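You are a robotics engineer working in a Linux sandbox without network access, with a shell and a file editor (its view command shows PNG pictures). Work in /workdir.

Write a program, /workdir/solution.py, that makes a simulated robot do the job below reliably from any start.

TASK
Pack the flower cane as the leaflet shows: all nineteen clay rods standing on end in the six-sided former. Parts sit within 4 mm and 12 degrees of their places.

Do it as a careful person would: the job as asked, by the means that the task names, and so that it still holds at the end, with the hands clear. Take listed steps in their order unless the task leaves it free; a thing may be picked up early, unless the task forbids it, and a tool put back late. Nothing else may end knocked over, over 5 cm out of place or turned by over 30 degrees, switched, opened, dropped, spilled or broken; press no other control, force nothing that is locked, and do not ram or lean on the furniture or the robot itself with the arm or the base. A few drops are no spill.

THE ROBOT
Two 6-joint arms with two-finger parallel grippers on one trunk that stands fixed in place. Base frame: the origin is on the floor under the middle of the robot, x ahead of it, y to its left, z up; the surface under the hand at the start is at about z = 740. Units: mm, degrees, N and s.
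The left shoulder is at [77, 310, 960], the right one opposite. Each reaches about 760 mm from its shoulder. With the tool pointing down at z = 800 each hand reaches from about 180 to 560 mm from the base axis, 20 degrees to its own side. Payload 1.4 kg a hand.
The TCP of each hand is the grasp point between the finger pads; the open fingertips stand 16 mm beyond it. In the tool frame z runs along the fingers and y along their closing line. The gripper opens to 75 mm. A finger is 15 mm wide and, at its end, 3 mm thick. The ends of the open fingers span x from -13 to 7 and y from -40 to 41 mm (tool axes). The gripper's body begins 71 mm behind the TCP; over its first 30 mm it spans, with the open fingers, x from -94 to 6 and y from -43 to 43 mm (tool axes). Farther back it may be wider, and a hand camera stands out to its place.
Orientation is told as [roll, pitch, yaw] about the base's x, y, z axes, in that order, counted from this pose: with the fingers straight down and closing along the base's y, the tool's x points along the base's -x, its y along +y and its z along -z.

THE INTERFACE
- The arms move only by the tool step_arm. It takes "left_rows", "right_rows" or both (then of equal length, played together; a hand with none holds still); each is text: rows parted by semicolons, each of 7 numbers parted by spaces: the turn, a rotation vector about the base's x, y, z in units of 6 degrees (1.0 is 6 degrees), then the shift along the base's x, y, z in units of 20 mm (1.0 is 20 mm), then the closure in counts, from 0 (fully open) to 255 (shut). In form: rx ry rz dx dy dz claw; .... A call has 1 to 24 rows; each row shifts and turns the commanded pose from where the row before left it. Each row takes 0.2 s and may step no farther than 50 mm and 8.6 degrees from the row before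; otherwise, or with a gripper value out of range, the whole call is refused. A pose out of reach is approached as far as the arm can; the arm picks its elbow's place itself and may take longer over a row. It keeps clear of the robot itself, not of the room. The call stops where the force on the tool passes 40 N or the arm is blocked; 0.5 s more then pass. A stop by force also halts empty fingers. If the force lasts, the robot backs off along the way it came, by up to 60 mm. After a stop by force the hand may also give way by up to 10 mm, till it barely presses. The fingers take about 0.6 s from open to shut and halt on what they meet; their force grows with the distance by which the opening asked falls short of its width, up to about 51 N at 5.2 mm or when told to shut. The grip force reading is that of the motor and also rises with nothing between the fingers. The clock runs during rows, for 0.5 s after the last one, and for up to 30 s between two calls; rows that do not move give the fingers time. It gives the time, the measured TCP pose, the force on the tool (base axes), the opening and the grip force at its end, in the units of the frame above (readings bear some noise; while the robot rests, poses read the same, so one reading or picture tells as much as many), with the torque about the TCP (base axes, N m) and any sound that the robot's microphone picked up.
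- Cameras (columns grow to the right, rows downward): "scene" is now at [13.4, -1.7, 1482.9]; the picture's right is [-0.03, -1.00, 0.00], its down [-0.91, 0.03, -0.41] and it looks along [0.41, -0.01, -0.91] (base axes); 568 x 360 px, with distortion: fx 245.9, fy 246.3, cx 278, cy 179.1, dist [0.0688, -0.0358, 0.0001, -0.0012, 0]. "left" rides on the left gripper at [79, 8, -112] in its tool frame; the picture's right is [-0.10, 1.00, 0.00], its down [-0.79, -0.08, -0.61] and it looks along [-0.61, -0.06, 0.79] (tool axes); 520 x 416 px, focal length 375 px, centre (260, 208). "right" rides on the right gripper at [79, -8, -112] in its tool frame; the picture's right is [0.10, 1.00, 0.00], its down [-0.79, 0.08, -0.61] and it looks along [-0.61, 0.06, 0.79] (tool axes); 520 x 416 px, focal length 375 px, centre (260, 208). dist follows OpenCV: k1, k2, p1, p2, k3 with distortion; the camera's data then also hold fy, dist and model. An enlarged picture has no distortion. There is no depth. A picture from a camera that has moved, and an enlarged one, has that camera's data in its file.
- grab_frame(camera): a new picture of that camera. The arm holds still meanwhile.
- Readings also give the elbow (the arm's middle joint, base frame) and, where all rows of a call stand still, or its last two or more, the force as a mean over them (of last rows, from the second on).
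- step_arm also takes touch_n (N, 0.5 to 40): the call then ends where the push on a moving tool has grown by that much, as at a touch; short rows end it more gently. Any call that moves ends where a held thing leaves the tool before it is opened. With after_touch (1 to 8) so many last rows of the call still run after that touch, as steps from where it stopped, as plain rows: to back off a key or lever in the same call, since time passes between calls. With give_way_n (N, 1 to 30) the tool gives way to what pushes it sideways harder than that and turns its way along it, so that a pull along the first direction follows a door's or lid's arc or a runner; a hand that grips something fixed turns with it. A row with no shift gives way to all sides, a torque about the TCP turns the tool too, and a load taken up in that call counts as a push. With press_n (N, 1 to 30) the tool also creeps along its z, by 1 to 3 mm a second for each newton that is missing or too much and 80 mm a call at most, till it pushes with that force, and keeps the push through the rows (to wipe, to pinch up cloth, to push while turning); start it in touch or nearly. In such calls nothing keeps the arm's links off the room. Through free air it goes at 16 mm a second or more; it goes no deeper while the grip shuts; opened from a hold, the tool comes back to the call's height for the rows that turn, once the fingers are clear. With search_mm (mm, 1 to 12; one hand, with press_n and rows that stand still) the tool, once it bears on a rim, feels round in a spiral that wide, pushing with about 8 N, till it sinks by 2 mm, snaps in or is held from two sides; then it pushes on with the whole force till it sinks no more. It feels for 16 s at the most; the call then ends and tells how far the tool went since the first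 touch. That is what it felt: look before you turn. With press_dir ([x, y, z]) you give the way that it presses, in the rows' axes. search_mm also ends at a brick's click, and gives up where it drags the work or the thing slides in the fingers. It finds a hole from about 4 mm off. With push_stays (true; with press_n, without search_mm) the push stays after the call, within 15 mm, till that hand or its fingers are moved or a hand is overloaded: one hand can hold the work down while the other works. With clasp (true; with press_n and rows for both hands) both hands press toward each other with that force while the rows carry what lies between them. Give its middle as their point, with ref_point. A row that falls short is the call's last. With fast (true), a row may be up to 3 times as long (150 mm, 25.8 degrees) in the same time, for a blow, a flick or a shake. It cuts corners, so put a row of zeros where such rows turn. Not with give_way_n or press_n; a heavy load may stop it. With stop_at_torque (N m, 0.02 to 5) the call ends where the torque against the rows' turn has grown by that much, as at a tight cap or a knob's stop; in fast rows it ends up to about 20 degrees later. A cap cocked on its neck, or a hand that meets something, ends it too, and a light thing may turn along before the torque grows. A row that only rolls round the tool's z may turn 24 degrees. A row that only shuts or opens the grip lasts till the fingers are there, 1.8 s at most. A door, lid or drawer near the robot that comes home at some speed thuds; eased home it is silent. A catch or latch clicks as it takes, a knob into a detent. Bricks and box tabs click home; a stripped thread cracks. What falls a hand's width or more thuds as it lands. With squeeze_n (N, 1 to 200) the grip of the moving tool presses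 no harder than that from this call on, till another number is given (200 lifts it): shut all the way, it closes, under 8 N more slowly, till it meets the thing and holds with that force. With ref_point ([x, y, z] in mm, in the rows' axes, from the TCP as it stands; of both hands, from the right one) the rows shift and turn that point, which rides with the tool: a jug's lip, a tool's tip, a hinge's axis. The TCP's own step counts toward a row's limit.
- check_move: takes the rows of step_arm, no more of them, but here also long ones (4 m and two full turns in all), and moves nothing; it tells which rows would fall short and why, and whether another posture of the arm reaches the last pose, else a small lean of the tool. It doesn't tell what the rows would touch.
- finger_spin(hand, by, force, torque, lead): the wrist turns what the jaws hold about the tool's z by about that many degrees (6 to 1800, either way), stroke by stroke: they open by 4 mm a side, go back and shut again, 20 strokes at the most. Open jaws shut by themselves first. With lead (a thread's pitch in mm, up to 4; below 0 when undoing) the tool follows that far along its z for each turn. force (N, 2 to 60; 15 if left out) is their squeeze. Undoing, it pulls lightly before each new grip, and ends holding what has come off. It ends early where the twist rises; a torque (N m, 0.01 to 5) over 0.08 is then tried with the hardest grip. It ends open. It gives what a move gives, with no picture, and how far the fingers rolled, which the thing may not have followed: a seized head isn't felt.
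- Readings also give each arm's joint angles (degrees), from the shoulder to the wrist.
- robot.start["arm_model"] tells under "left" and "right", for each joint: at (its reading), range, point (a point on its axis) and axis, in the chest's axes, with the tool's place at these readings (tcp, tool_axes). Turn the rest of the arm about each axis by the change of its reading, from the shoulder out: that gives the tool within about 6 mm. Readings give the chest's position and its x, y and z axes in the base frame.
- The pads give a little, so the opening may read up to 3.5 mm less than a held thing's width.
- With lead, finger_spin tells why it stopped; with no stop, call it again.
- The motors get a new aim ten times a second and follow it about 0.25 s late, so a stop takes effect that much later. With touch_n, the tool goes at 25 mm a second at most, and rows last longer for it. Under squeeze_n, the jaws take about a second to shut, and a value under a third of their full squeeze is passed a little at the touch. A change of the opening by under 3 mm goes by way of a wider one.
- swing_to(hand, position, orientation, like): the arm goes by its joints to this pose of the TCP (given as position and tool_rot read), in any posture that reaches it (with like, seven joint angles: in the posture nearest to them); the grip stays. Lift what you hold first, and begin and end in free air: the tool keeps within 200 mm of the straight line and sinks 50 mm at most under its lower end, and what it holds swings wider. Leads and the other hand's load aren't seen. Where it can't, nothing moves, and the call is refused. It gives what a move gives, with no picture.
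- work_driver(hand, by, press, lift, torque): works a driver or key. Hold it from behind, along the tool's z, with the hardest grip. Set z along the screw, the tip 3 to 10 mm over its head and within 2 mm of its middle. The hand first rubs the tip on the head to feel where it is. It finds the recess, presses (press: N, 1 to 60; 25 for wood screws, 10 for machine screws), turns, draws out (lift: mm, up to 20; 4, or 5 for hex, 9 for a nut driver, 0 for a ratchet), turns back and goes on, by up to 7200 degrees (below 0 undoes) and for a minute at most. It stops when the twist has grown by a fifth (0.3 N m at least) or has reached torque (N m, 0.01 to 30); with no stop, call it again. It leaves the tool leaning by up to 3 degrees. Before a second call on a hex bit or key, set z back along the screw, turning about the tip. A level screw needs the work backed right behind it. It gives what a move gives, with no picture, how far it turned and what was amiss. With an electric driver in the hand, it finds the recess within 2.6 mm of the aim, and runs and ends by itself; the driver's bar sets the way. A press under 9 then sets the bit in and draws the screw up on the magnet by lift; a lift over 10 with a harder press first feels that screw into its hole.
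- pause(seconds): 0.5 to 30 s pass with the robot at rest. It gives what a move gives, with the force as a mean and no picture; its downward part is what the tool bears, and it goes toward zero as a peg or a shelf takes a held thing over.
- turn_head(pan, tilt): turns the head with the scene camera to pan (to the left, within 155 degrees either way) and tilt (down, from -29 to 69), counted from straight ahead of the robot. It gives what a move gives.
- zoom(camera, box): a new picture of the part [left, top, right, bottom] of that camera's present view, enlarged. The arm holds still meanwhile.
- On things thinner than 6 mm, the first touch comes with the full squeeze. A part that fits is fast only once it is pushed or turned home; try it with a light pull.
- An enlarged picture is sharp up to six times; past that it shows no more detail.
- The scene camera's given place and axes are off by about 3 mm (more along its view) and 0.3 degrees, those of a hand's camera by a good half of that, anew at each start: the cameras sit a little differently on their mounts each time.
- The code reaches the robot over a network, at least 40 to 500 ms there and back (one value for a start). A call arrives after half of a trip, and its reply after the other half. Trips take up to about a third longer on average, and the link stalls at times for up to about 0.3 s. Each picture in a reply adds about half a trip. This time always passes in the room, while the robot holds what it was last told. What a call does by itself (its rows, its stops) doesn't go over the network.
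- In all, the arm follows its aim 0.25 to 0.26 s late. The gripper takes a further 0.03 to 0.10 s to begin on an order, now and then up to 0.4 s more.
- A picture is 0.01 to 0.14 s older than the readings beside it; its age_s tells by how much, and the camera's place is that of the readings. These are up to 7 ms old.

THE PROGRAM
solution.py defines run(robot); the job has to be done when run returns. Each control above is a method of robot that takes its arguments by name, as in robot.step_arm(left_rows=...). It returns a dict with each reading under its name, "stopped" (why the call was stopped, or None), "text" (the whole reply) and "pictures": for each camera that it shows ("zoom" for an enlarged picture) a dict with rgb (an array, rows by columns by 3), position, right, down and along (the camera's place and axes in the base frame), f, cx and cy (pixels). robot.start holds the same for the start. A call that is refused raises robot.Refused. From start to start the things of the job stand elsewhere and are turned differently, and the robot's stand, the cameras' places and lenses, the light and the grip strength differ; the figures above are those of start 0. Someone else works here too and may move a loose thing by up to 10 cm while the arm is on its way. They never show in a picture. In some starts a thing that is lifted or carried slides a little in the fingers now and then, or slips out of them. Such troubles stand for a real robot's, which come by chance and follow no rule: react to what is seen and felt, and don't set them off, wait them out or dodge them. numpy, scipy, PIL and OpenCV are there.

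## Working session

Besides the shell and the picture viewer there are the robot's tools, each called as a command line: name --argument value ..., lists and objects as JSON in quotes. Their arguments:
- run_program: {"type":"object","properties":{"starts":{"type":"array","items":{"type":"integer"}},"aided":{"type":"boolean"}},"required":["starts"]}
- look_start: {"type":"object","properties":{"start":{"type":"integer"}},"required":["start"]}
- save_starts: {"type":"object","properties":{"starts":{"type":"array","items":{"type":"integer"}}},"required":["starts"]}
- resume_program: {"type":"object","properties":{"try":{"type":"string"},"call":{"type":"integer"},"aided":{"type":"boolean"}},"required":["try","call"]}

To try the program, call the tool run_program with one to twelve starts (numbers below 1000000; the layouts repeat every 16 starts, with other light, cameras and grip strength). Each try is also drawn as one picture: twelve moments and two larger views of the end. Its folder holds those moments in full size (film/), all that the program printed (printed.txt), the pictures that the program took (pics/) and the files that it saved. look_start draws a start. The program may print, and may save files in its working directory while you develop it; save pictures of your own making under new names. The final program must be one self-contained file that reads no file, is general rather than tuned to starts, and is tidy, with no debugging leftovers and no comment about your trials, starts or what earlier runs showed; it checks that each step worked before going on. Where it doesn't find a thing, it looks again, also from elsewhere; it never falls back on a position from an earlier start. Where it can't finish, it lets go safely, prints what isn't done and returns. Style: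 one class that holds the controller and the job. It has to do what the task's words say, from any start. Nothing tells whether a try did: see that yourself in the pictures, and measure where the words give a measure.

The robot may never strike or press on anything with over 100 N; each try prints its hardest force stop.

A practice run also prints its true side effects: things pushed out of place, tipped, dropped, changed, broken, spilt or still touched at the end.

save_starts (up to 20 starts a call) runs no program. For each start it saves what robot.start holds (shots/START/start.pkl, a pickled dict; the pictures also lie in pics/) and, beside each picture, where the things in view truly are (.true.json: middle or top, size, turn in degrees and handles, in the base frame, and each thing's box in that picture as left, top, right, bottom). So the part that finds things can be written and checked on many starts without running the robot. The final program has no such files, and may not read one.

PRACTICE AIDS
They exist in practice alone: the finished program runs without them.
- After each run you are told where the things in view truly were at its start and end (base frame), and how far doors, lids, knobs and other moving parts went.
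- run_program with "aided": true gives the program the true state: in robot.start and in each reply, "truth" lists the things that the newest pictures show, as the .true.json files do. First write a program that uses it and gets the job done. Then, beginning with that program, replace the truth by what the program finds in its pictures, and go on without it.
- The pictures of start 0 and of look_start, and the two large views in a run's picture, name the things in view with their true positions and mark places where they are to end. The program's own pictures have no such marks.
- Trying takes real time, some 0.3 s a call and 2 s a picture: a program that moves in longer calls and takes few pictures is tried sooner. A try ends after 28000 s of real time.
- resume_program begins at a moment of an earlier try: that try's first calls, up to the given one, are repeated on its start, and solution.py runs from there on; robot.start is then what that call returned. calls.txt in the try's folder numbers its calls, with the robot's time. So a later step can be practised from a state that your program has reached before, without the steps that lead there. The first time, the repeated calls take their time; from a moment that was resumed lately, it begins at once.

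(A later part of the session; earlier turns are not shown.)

```bash
cd /workdir && cat src/c_kin.py src/z_dev.py build.py
```

```text
# ---------------------------------------------------------------- arms

FINGERS_DOWN = np.diag([-1., 1., -1.])
WRIST_TO_TCP, TCP_TO_TIPS = np.array([44, 0, 166.3]), np.array([1, 0, 14.5])
UPPER_ARM, FOREARM, WRIST_LINK = np.array([0, 0, 264.]), np.array([245, 0, 60.]), np.array([0, 0, -74.])
JOINT_LIMITS = np.array([[-140, -88, -88, -178, -88, -118], [140, 118, 85, -2, 88, 118]])

# How far each link stays behind its command when it goes up or down, the least step that it makes without
# sticking, and the lag over which its gear winds up.
USUAL_LAG = np.array([[.54, 1.27, .76, .62, .74, .6], [-.56, -1.68, -1., -.67, -.8, -.61]])
LEAST_STEP = np.array([.3, .8, .9, 1., .7, .7])
GEAR_PLAY = np.array([.2, 1.3, .5, .5, .42, .42])
IN_PLANE = np.array([0, 1, 1, 1, 0, 0])

# What the readings don't tell: joint zeros, sag, wind-up of the gears, the place of the arm's base and
# of its hand, and a remainder that holds only near the present posture.
ZERO, SAG, WINDUP, BASE, MOUNT, NEARBY = slice(0, 6), slice(6, 10), slice(10, 16), slice(16, 19), slice(19, 25), slice(25, 31)
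USUAL_ERRORS = np.r_[np.zeros(10), .178, .08, .02, .01, .088, .062, np.zeros(15)]
ERROR_SPREAD = np.r_[1.2, 1.2, 1.5, 2, 2, 2.5, 1, 1, 3, 3, .03, .03, .03, .03, .03, .03, 9, 9, 3,
                     3, 3, 3, 1.5, 1.5, 1.5, 1.5, 1.5, 1.5, .3, .3, .3]


def forward(arm, joints):
    """The TCP's pose at these joint angles, and the levers of the hand's weight about joints 2 to 5."""
    q = np.moveaxis(joints, -1, 0)
    R1 = spin(2, q[0])
    R2, R3, R4 = (R1 @ spin(1, a) for a in np.cumsum(q[1:4], 0))
    R = R4 @ spin(0, q[4]) @ spin(2, q[5]) @ FINGERS_DOWN
    p2 = arm.shoulder + 20 * R1[..., 0]
    p3 = p2 + R2 @ UPPER_ARM
    p4 = p3 + R3 @ FOREARM
    wrist = p4 + R4 @ WRIST_LINK
    mass = wrist + R @ [10., 0, 60]
    axles = ((R1[..., 1], p2), (R1[..., 1], p3), (R1[..., 1], p4), (R4[..., 0], wrist))
    levers = np.stack([np.cross(mass - point, axis)[..., 2] for axis, point in axles], -1)
    return pose(R, wrist + R @ WRIST_TO_TCP), levers / 400


def inverse(arm, T):
    """The joint angles for a pose of the TCP, and the elbow's bend, which is 0 out of reach."""
    w = T[..., :3, 3] - T[..., :3, :3] @ WRIST_TO_TCP - arm.shoulder
    swing = np.degrees(np.arctan2(w[..., 1], w[..., 0]))
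    M = spin(2, -swing) @ T[..., :3, :3] @ FINGERS_DOWN
    pitch = np.arctan2(M[..., 0, 2], M[..., 2, 2])
    r = np.hypot(w[..., 0], w[..., 1]) - 20 - WRIST_LINK[2] * np.sin(pitch)
    z = w[..., 2] - WRIST_LINK[2] * np.cos(pitch)
    a, b = UPPER_ARM[2], np.linalg.norm(FOREARM)
    bend = np.arccos(np.clip((r * r + z * z - a * a - b * b) / (2 * a * b), -1, 1))
    lean = np.arctan2(r, z) - np.arctan2(b * np.sin(bend), a + b * np.cos(bend))
    elbow = bend - math.atan2(FOREARM[0], FOREARM[2])
    rest = [lean, elbow, pitch - lean - elbow, -np.arcsin(np.clip(M[..., 1, 2], -1, 1)), np.arctan2(M[..., 1, 0], M[..., 1, 1])]
    return np.stack([swing, *np.degrees(rest)], -1), np.degrees(bend)


def sagging(arm, joints, errors):
    bent = np.zeros(np.broadcast_shapes(joints.shape, errors[..., ZERO].shape))
    bent[..., 1:5] = errors[..., SAG] * forward(arm, joints)[1]
    return errors[..., ZERO] + bent


def mounting(errors):
    return nudged(shift(*TCP_TO_TIPS), errors[..., MOUNT])


def displacement(errors):
    step = errors[..., NEARBY].copy()
    step[..., :3] += errors[..., BASE]
    return step


def link_angles(arm, errors=None):
    """Where the links stand: the motors are ahead of them by the gears' wind-up."""
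    errors = arm.errors if errors is None else errors
    return arm.reading - errors[..., WINDUP] * arm.wound


def loading(arm, links):
    """How the joints' friction compares with the usual: the second joint's grows with the arm's reach."""
    return np.r_[1, .1 + .93 * forward(arm, links)[1][0], np.ones(4)]


def hand_pose(arm, links=None, errors=None):
    """The true pose of the hand, as far as it is known."""
    errors = arm.errors if errors is None else errors
    links = link_angles(arm, errors) if links is None else links
    return nudged(forward(arm, links + sagging(arm, links, errors))[0] @ mounting(errors), displacement(errors))


def tool_pose(arm, H):
    back = displacement(arm.errors)
    return pose(turned(-back[3:]) @ H[..., :3, :3], H[..., :3, 3] - back[:3]) @ invert(mounting(arm.errors))


def links_for(arm, H):
    true = inverse(arm, tool_pose(arm, H))[0]
    return true - sagging(arm, true - sagging(arm, true, arm.errors), arm.errors)


def strain(arm, H):
    """How awkward these hand poses are for the arm: infinite where it can't work at them."""
    joints, bend = inverse(arm, tool_pose(arm, H))
    joints = joints - arm.errors[ZERO]
    spare = np.minimum(joints - JOINT_LIMITS[0], JOINT_LIMITS[1] - joints).min(-1)
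    cost = (np.maximum(56 - bend, 0) / 12) ** 2 + (np.maximum(14 - spare, 0) / 6) ** 2 + (joints[..., 4] / 60) ** 2
    return np.where((bend > 25) & (spare > 4), cost, np.inf)


def sensitivity(arm, T):
    """How a thing that the hand's camera sees at T would move with each of the arm's errors."""
    relative = invert(hand_pose(arm)) @ T
    return difference(hand_pose(arm, errors=arm.errors + 1e-2 * np.eye(len(arm.errors))) @ relative, T).T / 1e-2


def doubt(arm, T):
    """The covariance of a pose that is measured with the hand's camera."""
    J = sensitivity(arm, T)
    return J @ arm.spread @ J.T


def hand_solids(arm, gap):
    """The hand's convex pieces, with how much more room than the fingertips each needs."""
    pieces = finger_corners(gap) + BODY + [carry(arm.camera, CAMERA)]
    return list(zip(pieces, (0, 0, 2, 2, 4, 4, 5, 5, 5)))


def clearance(solids, poses, points, ground):
    """The room between the hand, at each of these poses, and the points and the ground."""
    room = np.full(len(poses), 30.)
    local = carry(invert(poses), points)
    for corners, extra in solids:
        floor = ground if extra < 4 else TILE_Z + 3
        room = np.minimum(room, carry(poses, corners)[..., 2].min(1) - floor - extra + 1.5)
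        i, j = np.nonzero(((local > corners.min(0) - 30) & (local < corners.max(0) + 30)).all(2))
        planes = faces(corners)
        np.minimum.at(room, i, (local[i, j] @ planes[:, :3].T + planes[:, 3]).max(1) - extra)
    return room


def level_pose(yaw, tilt, position):
    """A hand whose fingers close level, across the yaw, and lean toward it by the tilt."""
    return pose(spin(2, yaw) @ spin(1, -np.asarray(tilt, float)) @ FINGERS_DOWN, position)


def lean_cost(H):
    """A hand that leans far sees less, above all when it leans away from its camera."""
    tilt = np.degrees(np.arcsin(np.clip(-H[..., 2, 0], -1, 1)))
    return (np.maximum(tilt - 10, 0) / 25) ** 2 + (np.maximum(-tilt, 0) / 22) ** 2


def grips_on(rod):
    """Every way to take a rod as it rests: the hand's poses in the rod's frame, with widths and costs."""
    body, T = RODS[rod.kind], rod.pose
    corners = carry(T, body.corners)
    low, top = corners[:, 2].min(), corners[:, 2].max()
    if stands(T):
        depth = 11. if rod.kind == "filler" else 8.
        ways = [(T[:3, :3] @ spin(2, angle)[:, 0], carry(T, np.array([x, y, 0])), depth, cost) for angle, x, y, cost in body.grips]
    else:
        depth = top - low - (1. if rod.kind in ("filler", "leaf") else 2.5)
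        ways = [(np.cross(UP, T[:3, 2]), T[:3, 3] + along * T[:3, 2], depth, 0) for along in (-9, -4, 4, 9)]
        ways.append((T[:3, 2], T[:3, 3], min(depth, 12), 1))
    tilts = np.arange(-45, 56, 5)
    pad = np.insert(np.vstack([dotted(PAD * s + (1 - s) * PAD.mean(0), 1) for s in (1, .8, .6)]), 1, 0, axis=1)
    pads = carry(level_pose(0, tilts, (0, 0, 0)), pad)
    lowest = pads[..., 2].min(1)
    poses, widths, costs = [], [], []
    for (closing, middle, depth, cost), sign in itertools.product(ways, (1, -1)):
        used = pads[..., 2] < lowest[:, None] + min(depth, 10)
        ahead = (pads[..., 0] * used).sum(1) / used.sum(1)
        across = sign * unit(closing * [1, 1, 0])
        span, front = corners @ across, np.cross(across, UP)
        middle = (middle + across * ((span.max() + span.min()) / 2 - middle @ across)) * [1, 1, 0]
        tips = middle - np.outer(ahead, front) + np.outer(top - depth - lowest, UP)
        poses.append(invert(T) @ level_pose(math.degrees(math.atan2(front[1], front[0])), tilts, tips))
        widths += [np.ptp(span)] * len(tilts)
        costs += [cost] * len(tilts)
    return Record(poses=np.vstack(poses), widths=np.array(widths), costs=np.array(costs, float))


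def grip_depths(grips):
    """How far the fingers reach down past the top of an upright rod."""
    return HALF - carry(grips.poses, FINGER[0])[..., 2].min(-1)


import pickle, time, traceback, os
np.set_printoptions(precision=2, suppress=True, linewidth=220)


class Recorder:
    def __init__(s, robot):
        s._r = robot; s.start = robot.start; s.Refused = robot.Refused; s.calls = []
    def __getattr__(s, name):
        def call(**k):
            r = getattr(s._r, name)(**k)
            s.calls.append((name, k, {a: ({c: {x: y for x, y in p.items() if x != 'rgb'} for c, p in b.items()} if a == 'pictures' else b) for a, b in r.items()}))
            return r
        return call


class Dev(CanePacker):
    moves = []; time = 0; drawn = 0
    def log(s, *a):
        print('%d %.0f' % (len(s.robot.calls), s.time), *[round(float(x), 2) if isinstance(x, float) else x for x in a], flush=True)
    def draw(s, view, thing, T, others=()):
        Tc = invert(view.pose) @ T
        m = visible_marks(view, thing, Tc, [p @ view.pose for p in others])
        im = np.uint8(255 * (view.image / 255) ** .8)
        if len(m):
            sp, ac = projected(view, m, Tc); o, t = find_edges(view, m, sp, ac, 2)
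            for p, a, b in zip(sp, o, t): cv2.circle(im, np.int32(p + .5), 1, (0, 255, 0) if abs(a) < .9 and b > 0 else (255, 0, 0), -1)
        os.makedirs('dbg', exist_ok=True); s.drawn += 1
        cv2.imwrite('dbg_%04d_%d.jpg' % (len(s.robot.calls), s.drawn), im[..., ::-1])
    def truth(s, slot, tag):
        tr = [c[2]['truth'] for c in s.robot.calls[-3:] if c[2].get('truth')]
        if not tr: return
        f = [t for t in s.robot.start['truth'] if 'former' in t['name']]
        if not f: return
        F = pose(spin(2, f[0]['yaw'] + 60 * round((heading(s.former) - f[0]['yaw']) / 60)), (*f[0]['centre'][:2], FLOOR_Z)); out = []
        for t in tr[-1]:
            if 'rod' not in t['name'] or np.hypot(*(np.array(t['centre'][:2]) - F[:2, 3])) > 70: continue
            x = min((x for x in s.slots if x.kind in t['name']), key=lambda x: np.linalg.norm((F @ x.place)[:2, 3] - t['centre'][:2]))
            d = carry(invert(F @ x.place), np.array(t['centre'], float))
            if x is slot or (tag == 'placed' and (np.linalg.norm(d) > 2.4 or t['tilt'] > 2)):
                out.append('%s %d %s yaw %d tilt %d' % (x.kind, round(heading(x.place)), d.round(1), (t['yaw'] - heading(F @ x.place) + 180) % 360 - 180, t['tilt']))
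        s.log('  TRUE', tag, ' | '.join(out))
    def open_slots(s):
        if sum(x.rod is not None for x in s.slots) >= LIMIT: return []
        return super().open_slots()
    def snapshot(s):
        s.snaps.append((len(s.robot.calls), pickle.dumps({k: v for k, v in s.__dict__.items() if k not in ('robot', 'snaps')})))
    def look(s, *a, **k):
        s.snapshot(); return super().look(*a, **k)


def run(robot):
    t0 = time.time(); rec = Recorder(robot); job = Dev(rec); job.snaps = []
    try:
        job.run()
    except BaseException:
        traceback.print_exc(file=__import__('sys').stdout)
    pickle.dump((robot.start, rec.calls, job.moves, job.snaps), open('log.pkl', 'wb'))
    print('wall %.0f cpu %.0f' % (time.time() - t0, time.process_time()))
import sys,re
src=''.join(open('src/%s.py'%n).read() for n in('a_geo','b_vis','c_kin','d_job'))
if sys.argv[1]=='final':
    out=''.join(l for l in src.splitlines(True) if not l.rstrip().endswith('#D'))
else:
    out=src+open('src/z_dev.py').read()+'\nLIMIT=%s\n'%sys.argv[1]
open(sys.argv[2] if len(sys.argv)>2 else 'solution.py','w').write(out);compile(out,'s','exec')
```

```bash
cd /workdir && sed -n 1,400p src/d_job.py
```

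```text
# ---------------------------------------------------------------- the job

SQUEEZE = 6.
JAW_PLAY, RELEASE_PLAY = 15., 9.
STAGING_COST = 4.5

# For each kind: how far beyond its place a rod is pushed outward, and by how much it may fall short of that
# or be off to the side when it is let go.
SEATING = {"filler": (.6, 1.1, .65), "leaf": (1., 1.6, .9), "petal": (2., 2., 1.1), "centre": (0., 1.5, 1.5)}


def raised(T, by):
    return shift(z=by) @ T


def make_aim(hand, frame, *bounds):
    """A pose for the hand, with bounds along and about the axes of a frame that rides with it."""
    return Record(hand=hand, frame=frame, bounds=np.array(bounds, float))


class CanePacker:
    """Controls both arms and packs the cane. A step that goes wrong raises RuntimeError."""

    def __init__(self, robot):
        self.robot = robot
        self.arms = [self.make_arm("left", 1), self.make_arm("right", -1)]
        self.scene_gains = colour_gains(robot.start["pictures"]["scene"])
        self.former = None
        self.cards, self.clutter, self.spots, self.loose = [], np.zeros((0, 3)), [], []
        self.slots = [Record(kind=kind, place=place, rod=None) for kind, place in slot_poses()]

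    def make_arm(self, side, sign):
        start = self.robot.start
        arm = Record(side=side, sign=sign, shoulder=np.array([60., 300 * sign, 960]), claw=0, held=None,
                     errors=USUAL_ERRORS.copy(), spread=np.diag(ERROR_SPREAD ** 2), lag=USUAL_LAG.copy(),
                     wound=np.zeros(6), gains=np.ones(3), parked=False, calibrated=False)
        self.read(arm, start)
        arm.command = arm.reading.copy()
        tips = forward(arm, arm.reading)[0] @ shift(*TCP_TO_TIPS)
        arm.camera = invert(tips) @ make_view(start["pictures"][side], arm.gains).pose
        return arm

    # ------------------------------------------------------------ moving

    @staticmethod
    def read(arm, reply):
        """Takes the joint angles from a reply, sharpened with its reading of the TCP."""
        j, s = reply[arm.side + "_joint angles"], -arm.sign
        joints = np.array([s * j[0], j[1], j[3] - 90, j[4] - 90, s * (90 - j[5]), -s * j[6]])
        rotation = Rotation.from_euler("xyz", reply[arm.side + "_tool_rot"], degrees=True).as_matrix()
        told, reckoned = pose(rotation @ FINGERS_DOWN, reply[arm.side + "_position"]), forward(arm, joints)[0]
        weights = np.array([.5, .5, .5, 1, 1, 1])
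        J = difference(forward(arm, joints + .01 * np.eye(6))[0], reckoned).T / .01 * weights[:, None]
        arm.reading = joints + np.linalg.solve(J.T @ J + np.eye(6), J.T @ (weights * difference(told, reckoned)))
        arm.gap = reply[arm.side + "_finger_gap"]

    def follow(self, arm, reply, commands):
        """Notes where the arm has got to. A link that wasn't driven stays, while its motor moves in the gear's play."""
        before, lead = arm.reading, commands - link_angles(arm)
        low, high = .8 * arm.lag[::-1] * loading(arm, before)
        self.read(arm, reply)
        arm.command = commands[-1]
        arm.wound = np.where(((lead > low) & (lead < high)).all(0),
                             np.clip(arm.wound + (arm.reading - before) / USUAL_ERRORS[WINDUP], -1, 1),
                             np.tanh((arm.command - arm.reading) / GEAR_PLAY))
        self.forget(arm, difference(forward(arm, arm.reading)[0], forward(arm, before)[0]))
        self.time = reply["time"]  #D

    def resync(self, arm):
        """Sets the commanded pose outright to where the arm rests, since rows only add to it and their sum drifts."""
        command = link_angles(arm) + arm.lag.mean(0)
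        T = forward(arm, command)[0]
        angles = Rotation.from_matrix(T[:3, :3] @ FINGERS_DOWN).as_euler("xyz", degrees=True)
        try:
            reply = self.robot.swing_to(hand=arm.side, position=T[:3, 3].tolist(), orientation=angles.tolist())
            self.follow(arm, reply, command[None])
        except self.robot.Refused as refusal:
            print(f"The {arm.side} arm keeps its command: {refusal}")

    def send(self, arm, commands, **options):
        """Plays joint commands as rows of step_arm."""
        path = [arm.command]
        for command in commands:
            step = difference(forward(arm, command)[0], forward(arm, path[-1])[0])
            count = 1 + int(max(np.linalg.norm(step[:3]) / 44, np.linalg.norm(step[3:]) / 7.8))
            path += list(np.linspace(path[-1], command, count + 1)[1:])
        for first in range(0, len(path) - 1, 24):
            batch = np.array(path[first:first + 25])
            tools = forward(arm, batch)[0]
            steps = difference(tools[1:], tools[:-1])
            rows = ";".join(" ".join(f"{v:.5f}" for v in (*step[3:] / 6, *step[:3] / 20)) + f" {arm.claw}" for step in steps)
            reply = self.robot.step_arm(**{arm.side + "_rows": rows}, **options)
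            self.follow(arm, reply, batch[1:])
            arm.parked = False
            if reply["stopped"] or np.abs(arm.command - arm.reading).max() > 6:
                self.log("STOP", reply["stopped"], arm.command - arm.reading, reply[arm.side + "_force"], reply["text"][-300:])  #D
                arm.command = arm.reading.copy()
                self.resync(arm)
                raise RuntimeError(f"the {arm.side} arm stopped: {reply['stopped'] or 'it fell short'}")

    @staticmethod
    def forget(arm, step):
        """What was learnt about one posture fades as the hand leaves it."""
        keep = np.ones(len(arm.errors))
        keep[NEARBY] = math.exp(-.01 - np.linalg.norm(step[:3]) / 300 - np.linalg.norm(step[3:]) / 50)
        arm.errors = arm.errors * keep
        arm.spread = arm.spread * np.outer(keep, keep) + np.diag((1 - keep ** 2) * ERROR_SPREAD ** 2)

    @staticmethod
    def route(arm, waypoints, stride):
        """Link angles, one set a row, from where the arm is through the waypoints."""
        path = [link_angles(arm)]
        for goal in waypoints:
            tools = forward(arm, np.linspace(path[-1], goal, 9))[0]
            steps = difference(tools[1:], tools[:-1])
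            size = max(np.linalg.norm(steps[:, :3], axis=1).max() / stride, np.linalg.norm(steps[:, 3:], axis=1).max() / 6.5)
            path += list(np.linspace(path[-1], goal, math.ceil(8 * size) + 2)[1:])

    def move(self, arm, waypoints, stride=34., free=True):
        """Goes through link angles. Each joint is commanded ahead of its goal by its lag, which is learnt
        anew where the arm is free of contact. At the end the lead is eased, so that nothing creeps on."""
        path = self.route(arm, waypoints, stride)
        path = np.vstack([path[:-1], path[-2] + np.outer((.45, .8, 1), path[-1] - path[-2])])
        load = loading(arm, path[-1])
        lag = arm.lag * load
        way, run, leads = np.zeros(6), np.zeros(6), []
        for step in np.diff(path, axis=0):
            run = np.where(step * run < -1e-6, step, run + step)
            way = np.where(np.abs(step) > 1e-3, np.sign(step), way)
            leads.append(np.select([way > 0, way < 0], lag, lag.mean(0)))
        last = path[-1] + leads[-1]
        eased = last - np.r_[0, np.full(5, .6)] * (leads[-1] - lag.mean(0))
        commands = np.vstack([path[0] + .85 * leads[0], path[1:] + leads, last, last, last, eased])
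        self.send(arm, np.clip(commands, JOINT_LIMITS[0] + .3, JOINT_LIMITS[1] - .3))
        self.moves.append((arm.side, run, way, lag, last - link_angles(arm), path[-1] - link_angles(arm), free, path[-1], stride))  #D
        if free:
            arm.lag += .15 * (path[-1] - link_angles(arm)) / load * [run > LEAST_STEP, run < -LEAST_STEP]
            arm.lag = USUAL_LAG * np.clip(arm.lag / USUAL_LAG, .1, 2.4)

    def reach(self, arm, *goals, **options):
        """Moves the hand through these poses."""
        goals = np.array(goals)
        if inverse(arm, tool_pose(arm, goals))[1].min() < 5:
            raise RuntimeError(f"the {arm.side} arm can't reach there")
        self.move(arm, links_for(arm, goals), **options)

    @staticmethod
    def miss(arm, aim):
        """How far the hand is from an aim, as shares of its bounds."""
        here = hand_pose(arm) @ invert(aim.hand) @ aim.frame
        return both(aim.frame[:3, :3]).T @ difference(aim.frame, here) / aim.bounds

    def glide(self, arm, aim, free=True):
        """A short, exact move by the joints that work in the arm's plane, by the others, or by all. Joints stick
        on short steps, so the hand first rocks a little about the aim's frame to give them a run-up."""
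        links, exact = link_angles(arm), links_for(arm, aim.hand)
        frames = hand_pose(arm, exact + np.vstack([np.zeros(6), .01 * np.eye(6)])) @ invert(aim.hand) @ aim.frame
        rates, scale = difference(frames[1:], frames[0]).T / .01, both(aim.frame[:3, :3]).T / aim.bounds[:, None]
        error = scale @ (difference(aim.frame, frames[0]) + rates @ (exact - links))
        plane, choices = both(spin(2, links[0])), []
        for group in (IN_PLANE, 1 - IN_PLANE, np.ones(6)):
            step = np.linalg.lstsq(scale @ rates * group, error, rcond=None)[0]
            scatter = scale @ plane * np.array([.75, .55, .9, .15, .15, .15]) * group[[1, 0, 1, 0, 1, 0]]
            choices.append((((error - scale @ rates @ step) ** 2).sum() + (scatter ** 2).sum(), group, step))
        _, group, step = min(choices, key=lambda c: c[0])
        rocks = np.array(list(itertools.product((0, -1.4, 1.4), (0, -.5, .5, -1, 1), (0, -1.2, 1.2))))
        backs = np.linalg.solve(rates, plane[:, 3:] @ rocks.T).T * group
        short = np.maximum(1.4 - np.abs(step - backs) / LEAST_STEP, 0) * group
        back = backs[(short @ [1, 1, 1.5, 1, 1, .3] + .15 * np.linalg.norm(rocks, axis=1)).argmin()]
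        self.move(arm, [links + back] * 2 * int(back.any()) + [links + step], stride=6, free=free)
        self.log("    glide", step, back, "miss", self.miss(arm, aim) * aim.bounds)  #D

    def settle(self, arm, aim, tries, free=True):
        """Corrects the hand's pose until it is within the aim's bounds."""
        for _ in range(tries):
            if np.abs(self.miss(arm, aim)).max() > 1:
                self.glide(arm, aim, free)

    def jaws(self, arm, gap):
        """Opens the fingers to this gap, or shuts them gently at 0, with the arm at ease."""
        self.send(arm, [link_angles(arm) + (arm.lag * loading(arm, arm.reading)).mean(0)])
        arm.claw = int(np.clip(round(255 * (1 - gap / 75)), 0, 255))
        self.send(arm, np.tile(arm.command, (3, 1)), squeeze_n=SQUEEZE)

    def obstacles(self, without=None):
        """Points on everything that stands on the table."""
        points = [self.clutter] + [carry(rod.pose, RODS[rod.kind].skin)
                                   for rod in self.rods() if rod is not without]
        if self.former is not None:
            points.append(carry(self.former, FORMER.skin))
        return np.vstack(points)

    def travel(self, arm, goal, gap=None):
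        """Takes the hand, with what it holds, to a pose by the lowest way that is clear."""
        for other in self.arms:
            if other is not arm:
                self.park(other)
        self.cross(arm, goal, gap)

    def cross(self, arm, goal, gap=None):
        if gap is not None:
            arm.claw = int(np.clip(round(255 * (1 - gap / 75)), 0, 255))
        solids, points = hand_solids(arm, max(arm.gap, gap or 0)), self.obstacles()
        if arm.held:
            solids.append((carry(arm.held.pose, RODS[arm.held.kind].corners), 0))
        ends, end, found = np.array([hand_pose(arm), goal]), links_for(arm, goal), []
        inward = unit((arm.shoulder - ends[:, :3, 3]) * [1, 1, 0])
        at_ends = clearance(solids, ends, points, TILE_Z)
        for rise, pull in ((0, 0), (20, 0), (40, 10), (70, 30), (40, 70), (110, 70), (90, 140), (160, 160)):
            vias = pose(None, rise * UP + pull * inward) @ ends
            usable = np.isfinite(strain(arm, vias)) & (rise > 0)
            waypoints = [*links_for(arm, vias)[usable], end]
            poses = hand_pose(arm, self.route(arm, waypoints, 20))
            need = np.minimum(at_ends[:, None] - 2 + .3 * apart(ends[:, None], poses), 16).min(0)
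            found.append(((clearance(solids, poses, points, TILE_Z) - need).min(), waypoints))
            if found[-1][0] >= 0:
                break
        self.log("  travel", len(found), round(max(f[0] for f in found), 1), at_ends)  #D
        self.move(arm, max(found, key=lambda f: f[0])[1])

    def park(self, arm):
        if not arm.parked:
            self.cross(arm, level_pose(40 * arm.sign, 0, (170, 520 * arm.sign, 985)))
            arm.parked = True

    # ------------------------------------------------------------ seeing

    def rods(self):
        return self.loose + [slot.rod for slot in self.slots if slot.rod]

    def look(self, arm, around=None):
        """A picture from the hand, enlarged round these points of the base frame if any are given."""
        camera = hand_pose(arm) @ arm.camera
        if around is None:
            picture = self.robot.grab_frame(camera=arm.side)["pictures"][arm.side]
        else:
            wide = make_view(self.robot.start["pictures"][arm.side], arm.gains)
            spots = np.clip(pixels(wide, carry(invert(camera), around)), 0, wide.size)
            half = wide.size * np.clip((np.ptp(spots, axis=0) / wide.size).max(), .28, .95) / 2
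            middle = np.clip((spots.min(0) + spots.max(0)) / 2, half, wide.size - half)
            frame = np.r_[middle - half, middle + half].astype(int).tolist()
            picture = self.robot.zoom(camera=arm.side, box=frame)["pictures"]["zoom"]
        view = make_view(picture, arm.gains)
        view.pose, view.picture = camera, picture
        for corners in finger_corners(arm.gap) + BODY[:1]:
            block(view, carry(invert(arm.camera), corners))
        return view

    @staticmethod
    def learn(arm, view, seen, truth, information):
        """Updates the arm's errors from a thing that was seen at one pose and truly is at another."""
        relative, before = invert(hand_pose(arm)) @ seen, arm.errors
        noise = np.linalg.inv(information) + np.linalg.inv(firmness(.12, .06))
        for _ in range(3):
            seen = hand_pose(arm) @ relative
            J = sensitivity(arm, seen)
            K = arm.spread @ J.T @ np.linalg.inv(J @ arm.spread @ J.T + noise)
            arm.errors = before + K @ (difference(truth, seen) + J @ (arm.errors - before))
        arm.spread = arm.spread - K @ J @ arm.spread
        view.pose = hand_pose(arm) @ arm.camera
        return hand_pose(arm) @ relative

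    def survey(self):
        """Finds the former, the leaflets and the loose rods with the head's camera."""
        for arm in self.arms:
            self.park(arm)
        self.robot.turn_head(pan=0, tilt=57)
        picture = self.robot.grab_frame(camera="scene")["pictures"]["scene"]
        self.scene_gains = colour_gains(picture)
        whole, parts = make_view(picture, self.scene_gains), []
        for x, y in itertools.product((570, 320), (0, 390, -390)):
            half = whole.size / 6
            middle = np.clip(shows(whole, (x, y, TILE_Z + HALF)), half, whole.size - half)
            frame = np.r_[middle - half, middle + half].astype(int).tolist()
            parts.append(make_view(self.robot.zoom(camera="scene", box=frame)["pictures"]["zoom"], self.scene_gains))
        if self.former is None:
            contrast, T = spot_former(whole)
            view = min(parts, key=lambda part: np.abs(shows(part, T[:3, 3]) / part.size - .5).max())
            fit = track(view, FORMER, T, firmness([8, 8, .05], [.05, .05, 5]), (6, 4, 3, 2))
            if contrast < .35 or fit.support < .3:
                raise RuntimeError("the former isn't in view")
            self.former = pose(spin(2, heading(fit.pose)), (*fit.pose[:2, 3], FLOOR_Z))
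            self.cards = spot_leaflets(whole)
            self.clutter = clutter_points(whole, self.cards)
        self.loose = []
        for kind in KINDS:
            wanted = sum(slot.kind == kind and not slot.rod for slot in self.slots)
            found = [f for view in parts for f in spot_rods(view, kind, self.off_limits(view))] if wanted else []
            chosen = []
            for fit, T in sorted(found, key=lambda f: -f[0]):
                if fit > .3 and len(chosen) < wanted and all(apart(T, rod.pose) > 14 for rod in chosen):
                    chosen.append(Record(kind=kind, pose=T, sure=False))
            self.loose += chosen
        self.spots = level_spots(whole, self.former)
        self.log("survey", self.former[:2, 3], heading(self.former), len(self.loose), len(self.spots), [(r.kind, r.pose[:3, 3]) for r in self.loose if not stands(r.pose)])  #D

    def off_limits(self, view):
        """Where clay colours in a picture don't show loose rods: on the leaflets and in the former."""
        mask = np.zeros_like(view.covered)
        for card in self.cards:
            paint(mask, shows(view, np.vstack([.93 * card[:2] + .07 * card[2:], card[2:]])))
        if any(slot.rod for slot in self.slots):
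            paint(mask, shows(view, carry(self.former, prism(regular(56, 6), 10, 2 * HALF))))
        return mask

    def calibrate(self, arm):
        """Learns where the fingertips are in the hand's picture, and the arm's errors from views of the former."""
        self.travel(arm, level_pose(-25 * arm.sign, 0, (290, 170 * arm.sign, 880)), 75)
        arm.gains = colour_gains(self.look(arm).picture)
        for step in range(4):
            view = self.look(arm)
            view.blockers, fingers, hand = [], fingers_shape(arm.gap), hand_pose(arm)
            fit = track(view, fingers, hand, firmness(4, .15), (9, 6, 4, 3, 2, 2))
            self.log("fingers", fit.support, (invert(hand) @ fit.pose)[:3, 3])  #D
            self.draw(view, fingers, fit.pose)  #D
            if fit.support > .7:
                arm.camera = invert(pose(hand[:3, :3], fit.pose[:3, 3])) @ view.pose
                break
            self.cross(arm, level_pose(-25 * arm.sign, 0, (250 + 40 * step, 40 * step * arm.sign, 880)))
        else:
            raise RuntimeError(f"the {arm.side} fingertips can't be made out")
        middle = self.former[:3, 3]
        bearing = math.degrees(math.atan2(*(middle - arm.shoulder)[1::-1]))
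        solids, points, seen = hand_solids(arm, 75), self.obstacles(), 0
        for yaw in (0, 55, -55, 25, -25):
            tilts, backs = (a.ravel() for a in np.meshgrid(np.arange(0, 46, 5), np.arange(0, 300, 15)))
            poses = level_pose(bearing + yaw, tilts, middle + 85 * UP)
            poses[:, :3, 3] -= (poses[:, :3, :3] @ [-.4, 0, .92]) * backs[:, None]
            poses[:, :2, 3] -= (poses[:, :2, :3] @ [-.4, 0, .92]) * 70
            cost = strain(arm, poses) + backs / 40 + ((tilts - 20) / 20) ** 2
            cost[clearance(solids, poses, points, TILE_Z) < 25] = np.inf
            if np.isfinite(cost.min()):
                self.travel(arm, poses[cost.argmin()])
                seen += self.sight_former(arm, self.look(arm))
            if seen == 3:
                break
        if not seen:
            raise RuntimeError(f"the {arm.side} hand doesn't find the former")
        arm.calibrated = True
        self.log("calibrated", arm.side, arm.errors)  #D

    def sight_former(self, arm, view):
        """Fixes the hand's pose from the former and the rods in it. Tells whether they were made out."""
        packed = [(RODS[slot.rod.kind], invert(self.former) @ slot.rod.pose) for slot in self.slots if slot.rod]
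        thing = joined([(FORMER, np.eye(4))] + packed)
        others = [planes @ invert(rod.pose) for rod in self.loose if apart(rod.pose, self.former) < 170
                  for planes in RODS[rod.kind].solids]
        spread = doubt(arm, self.former)
        prior = np.linalg.inv(6 * spread + np.linalg.inv(firmness(1, .3)))
        scale = view.focal[0] / np.linalg.norm(view.pose[:3, 3] - self.former[:3, 3])
        reach = 3 * scale * math.sqrt(np.trace(spread[:3, :3]))
        fits = []
        for attempt in range(3):
            if attempt == 0 and reach > 8:
                continue
            start = lock_on(view, thing, self.former, round(min(reach + 10, 60) * attempt)) if attempt else self.former
            fits.append(track(view, thing, start, prior, (7, 5, 3, 2, 2), others, self.former))
            if fits[-1].support > .6:
                break
        fit = max(fits, key=lambda f: f.support)
        self.log("  former", len(fits), round(reach), round(fit.support, 2), fit.count, difference(fit.pose, self.former))  #D
        self.draw(view, thing, fit.pose, others)  #D
        if fit.support < .4 or fit.count < 35:
            return False
        self.learn(arm, view, fit.pose, self.former, fit.information + prior)
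        return True

    def fit_resting(self, view, kind, guesses, reach, others, evidence=None):
        """The best fit of a resting rod from among the guesses, or None."""
        ranked = match_outlines(view, clay_patch(view, kind) if evidence is None else evidence, kind, guesses, reach)
        tried, fits = [], []
        for area, share, T in ranked:
            if len(tried) == 6 or area < .85 * ranked[0][0] or share < .2:
                break
            if any(np.linalg.norm(turn_of(T[:3, :3] @ other[:3, :3].T)) < 22 for other in tried):
                continue
            tried.append(T)
            fit = track(view, RODS[kind], T, firmness(6, [1, 1, 1 if kind == "centre" and stands(T) else 10]), (7, 5, 3, 2, 2), others)
            fit.pose = pose(spin(2, heading(fit.pose @ invert(T))) @ T[:3, :3], fit.pose[:3, 3])
            fit.score = fit.support + area / ranked[0][0] + (.6 * pale_end(view, fit.pose) if kind == "petal" and stands(T) else 0)
            fit.share = share
            fits.append(fit)
        self.log("  fits", kind, [(round(f.support, 2), round(f.share, 2), round(f.score, 2), round(heading(f.pose)) if stands(f.pose) else "ly") for f in fits])  #D
        best = max(fits, key=lambda f: f.score, default=None)
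        if best: self.draw(view, RODS[kind], best.pose, others)  #D
        return best if best and best.support > .45 and best.count > 20 else None

    def solids_near(self, T, without=None):
        solids = [planes @ invert(self.former) for planes in FORMER.solids] if apart(T, self.former) < 130 else []
        return solids + [planes @ invert(rod.pose) for rod in self.rods()
                         if rod is not without and apart(rod.pose, T) < 90 for planes in RODS[rod.kind].solids]

    def sight_rod(self, arm, rod):
        """Measures a loose rod with the hand's camera."""
        view, T = self.look(arm), rod.pose
        reach = min(7 + 2.5 * math.sqrt(np.trace(doubt(arm, T)[:2, :2])), 26)
        ground = carry(T, RODS[rod.kind].corners)[:, 2].min()
```

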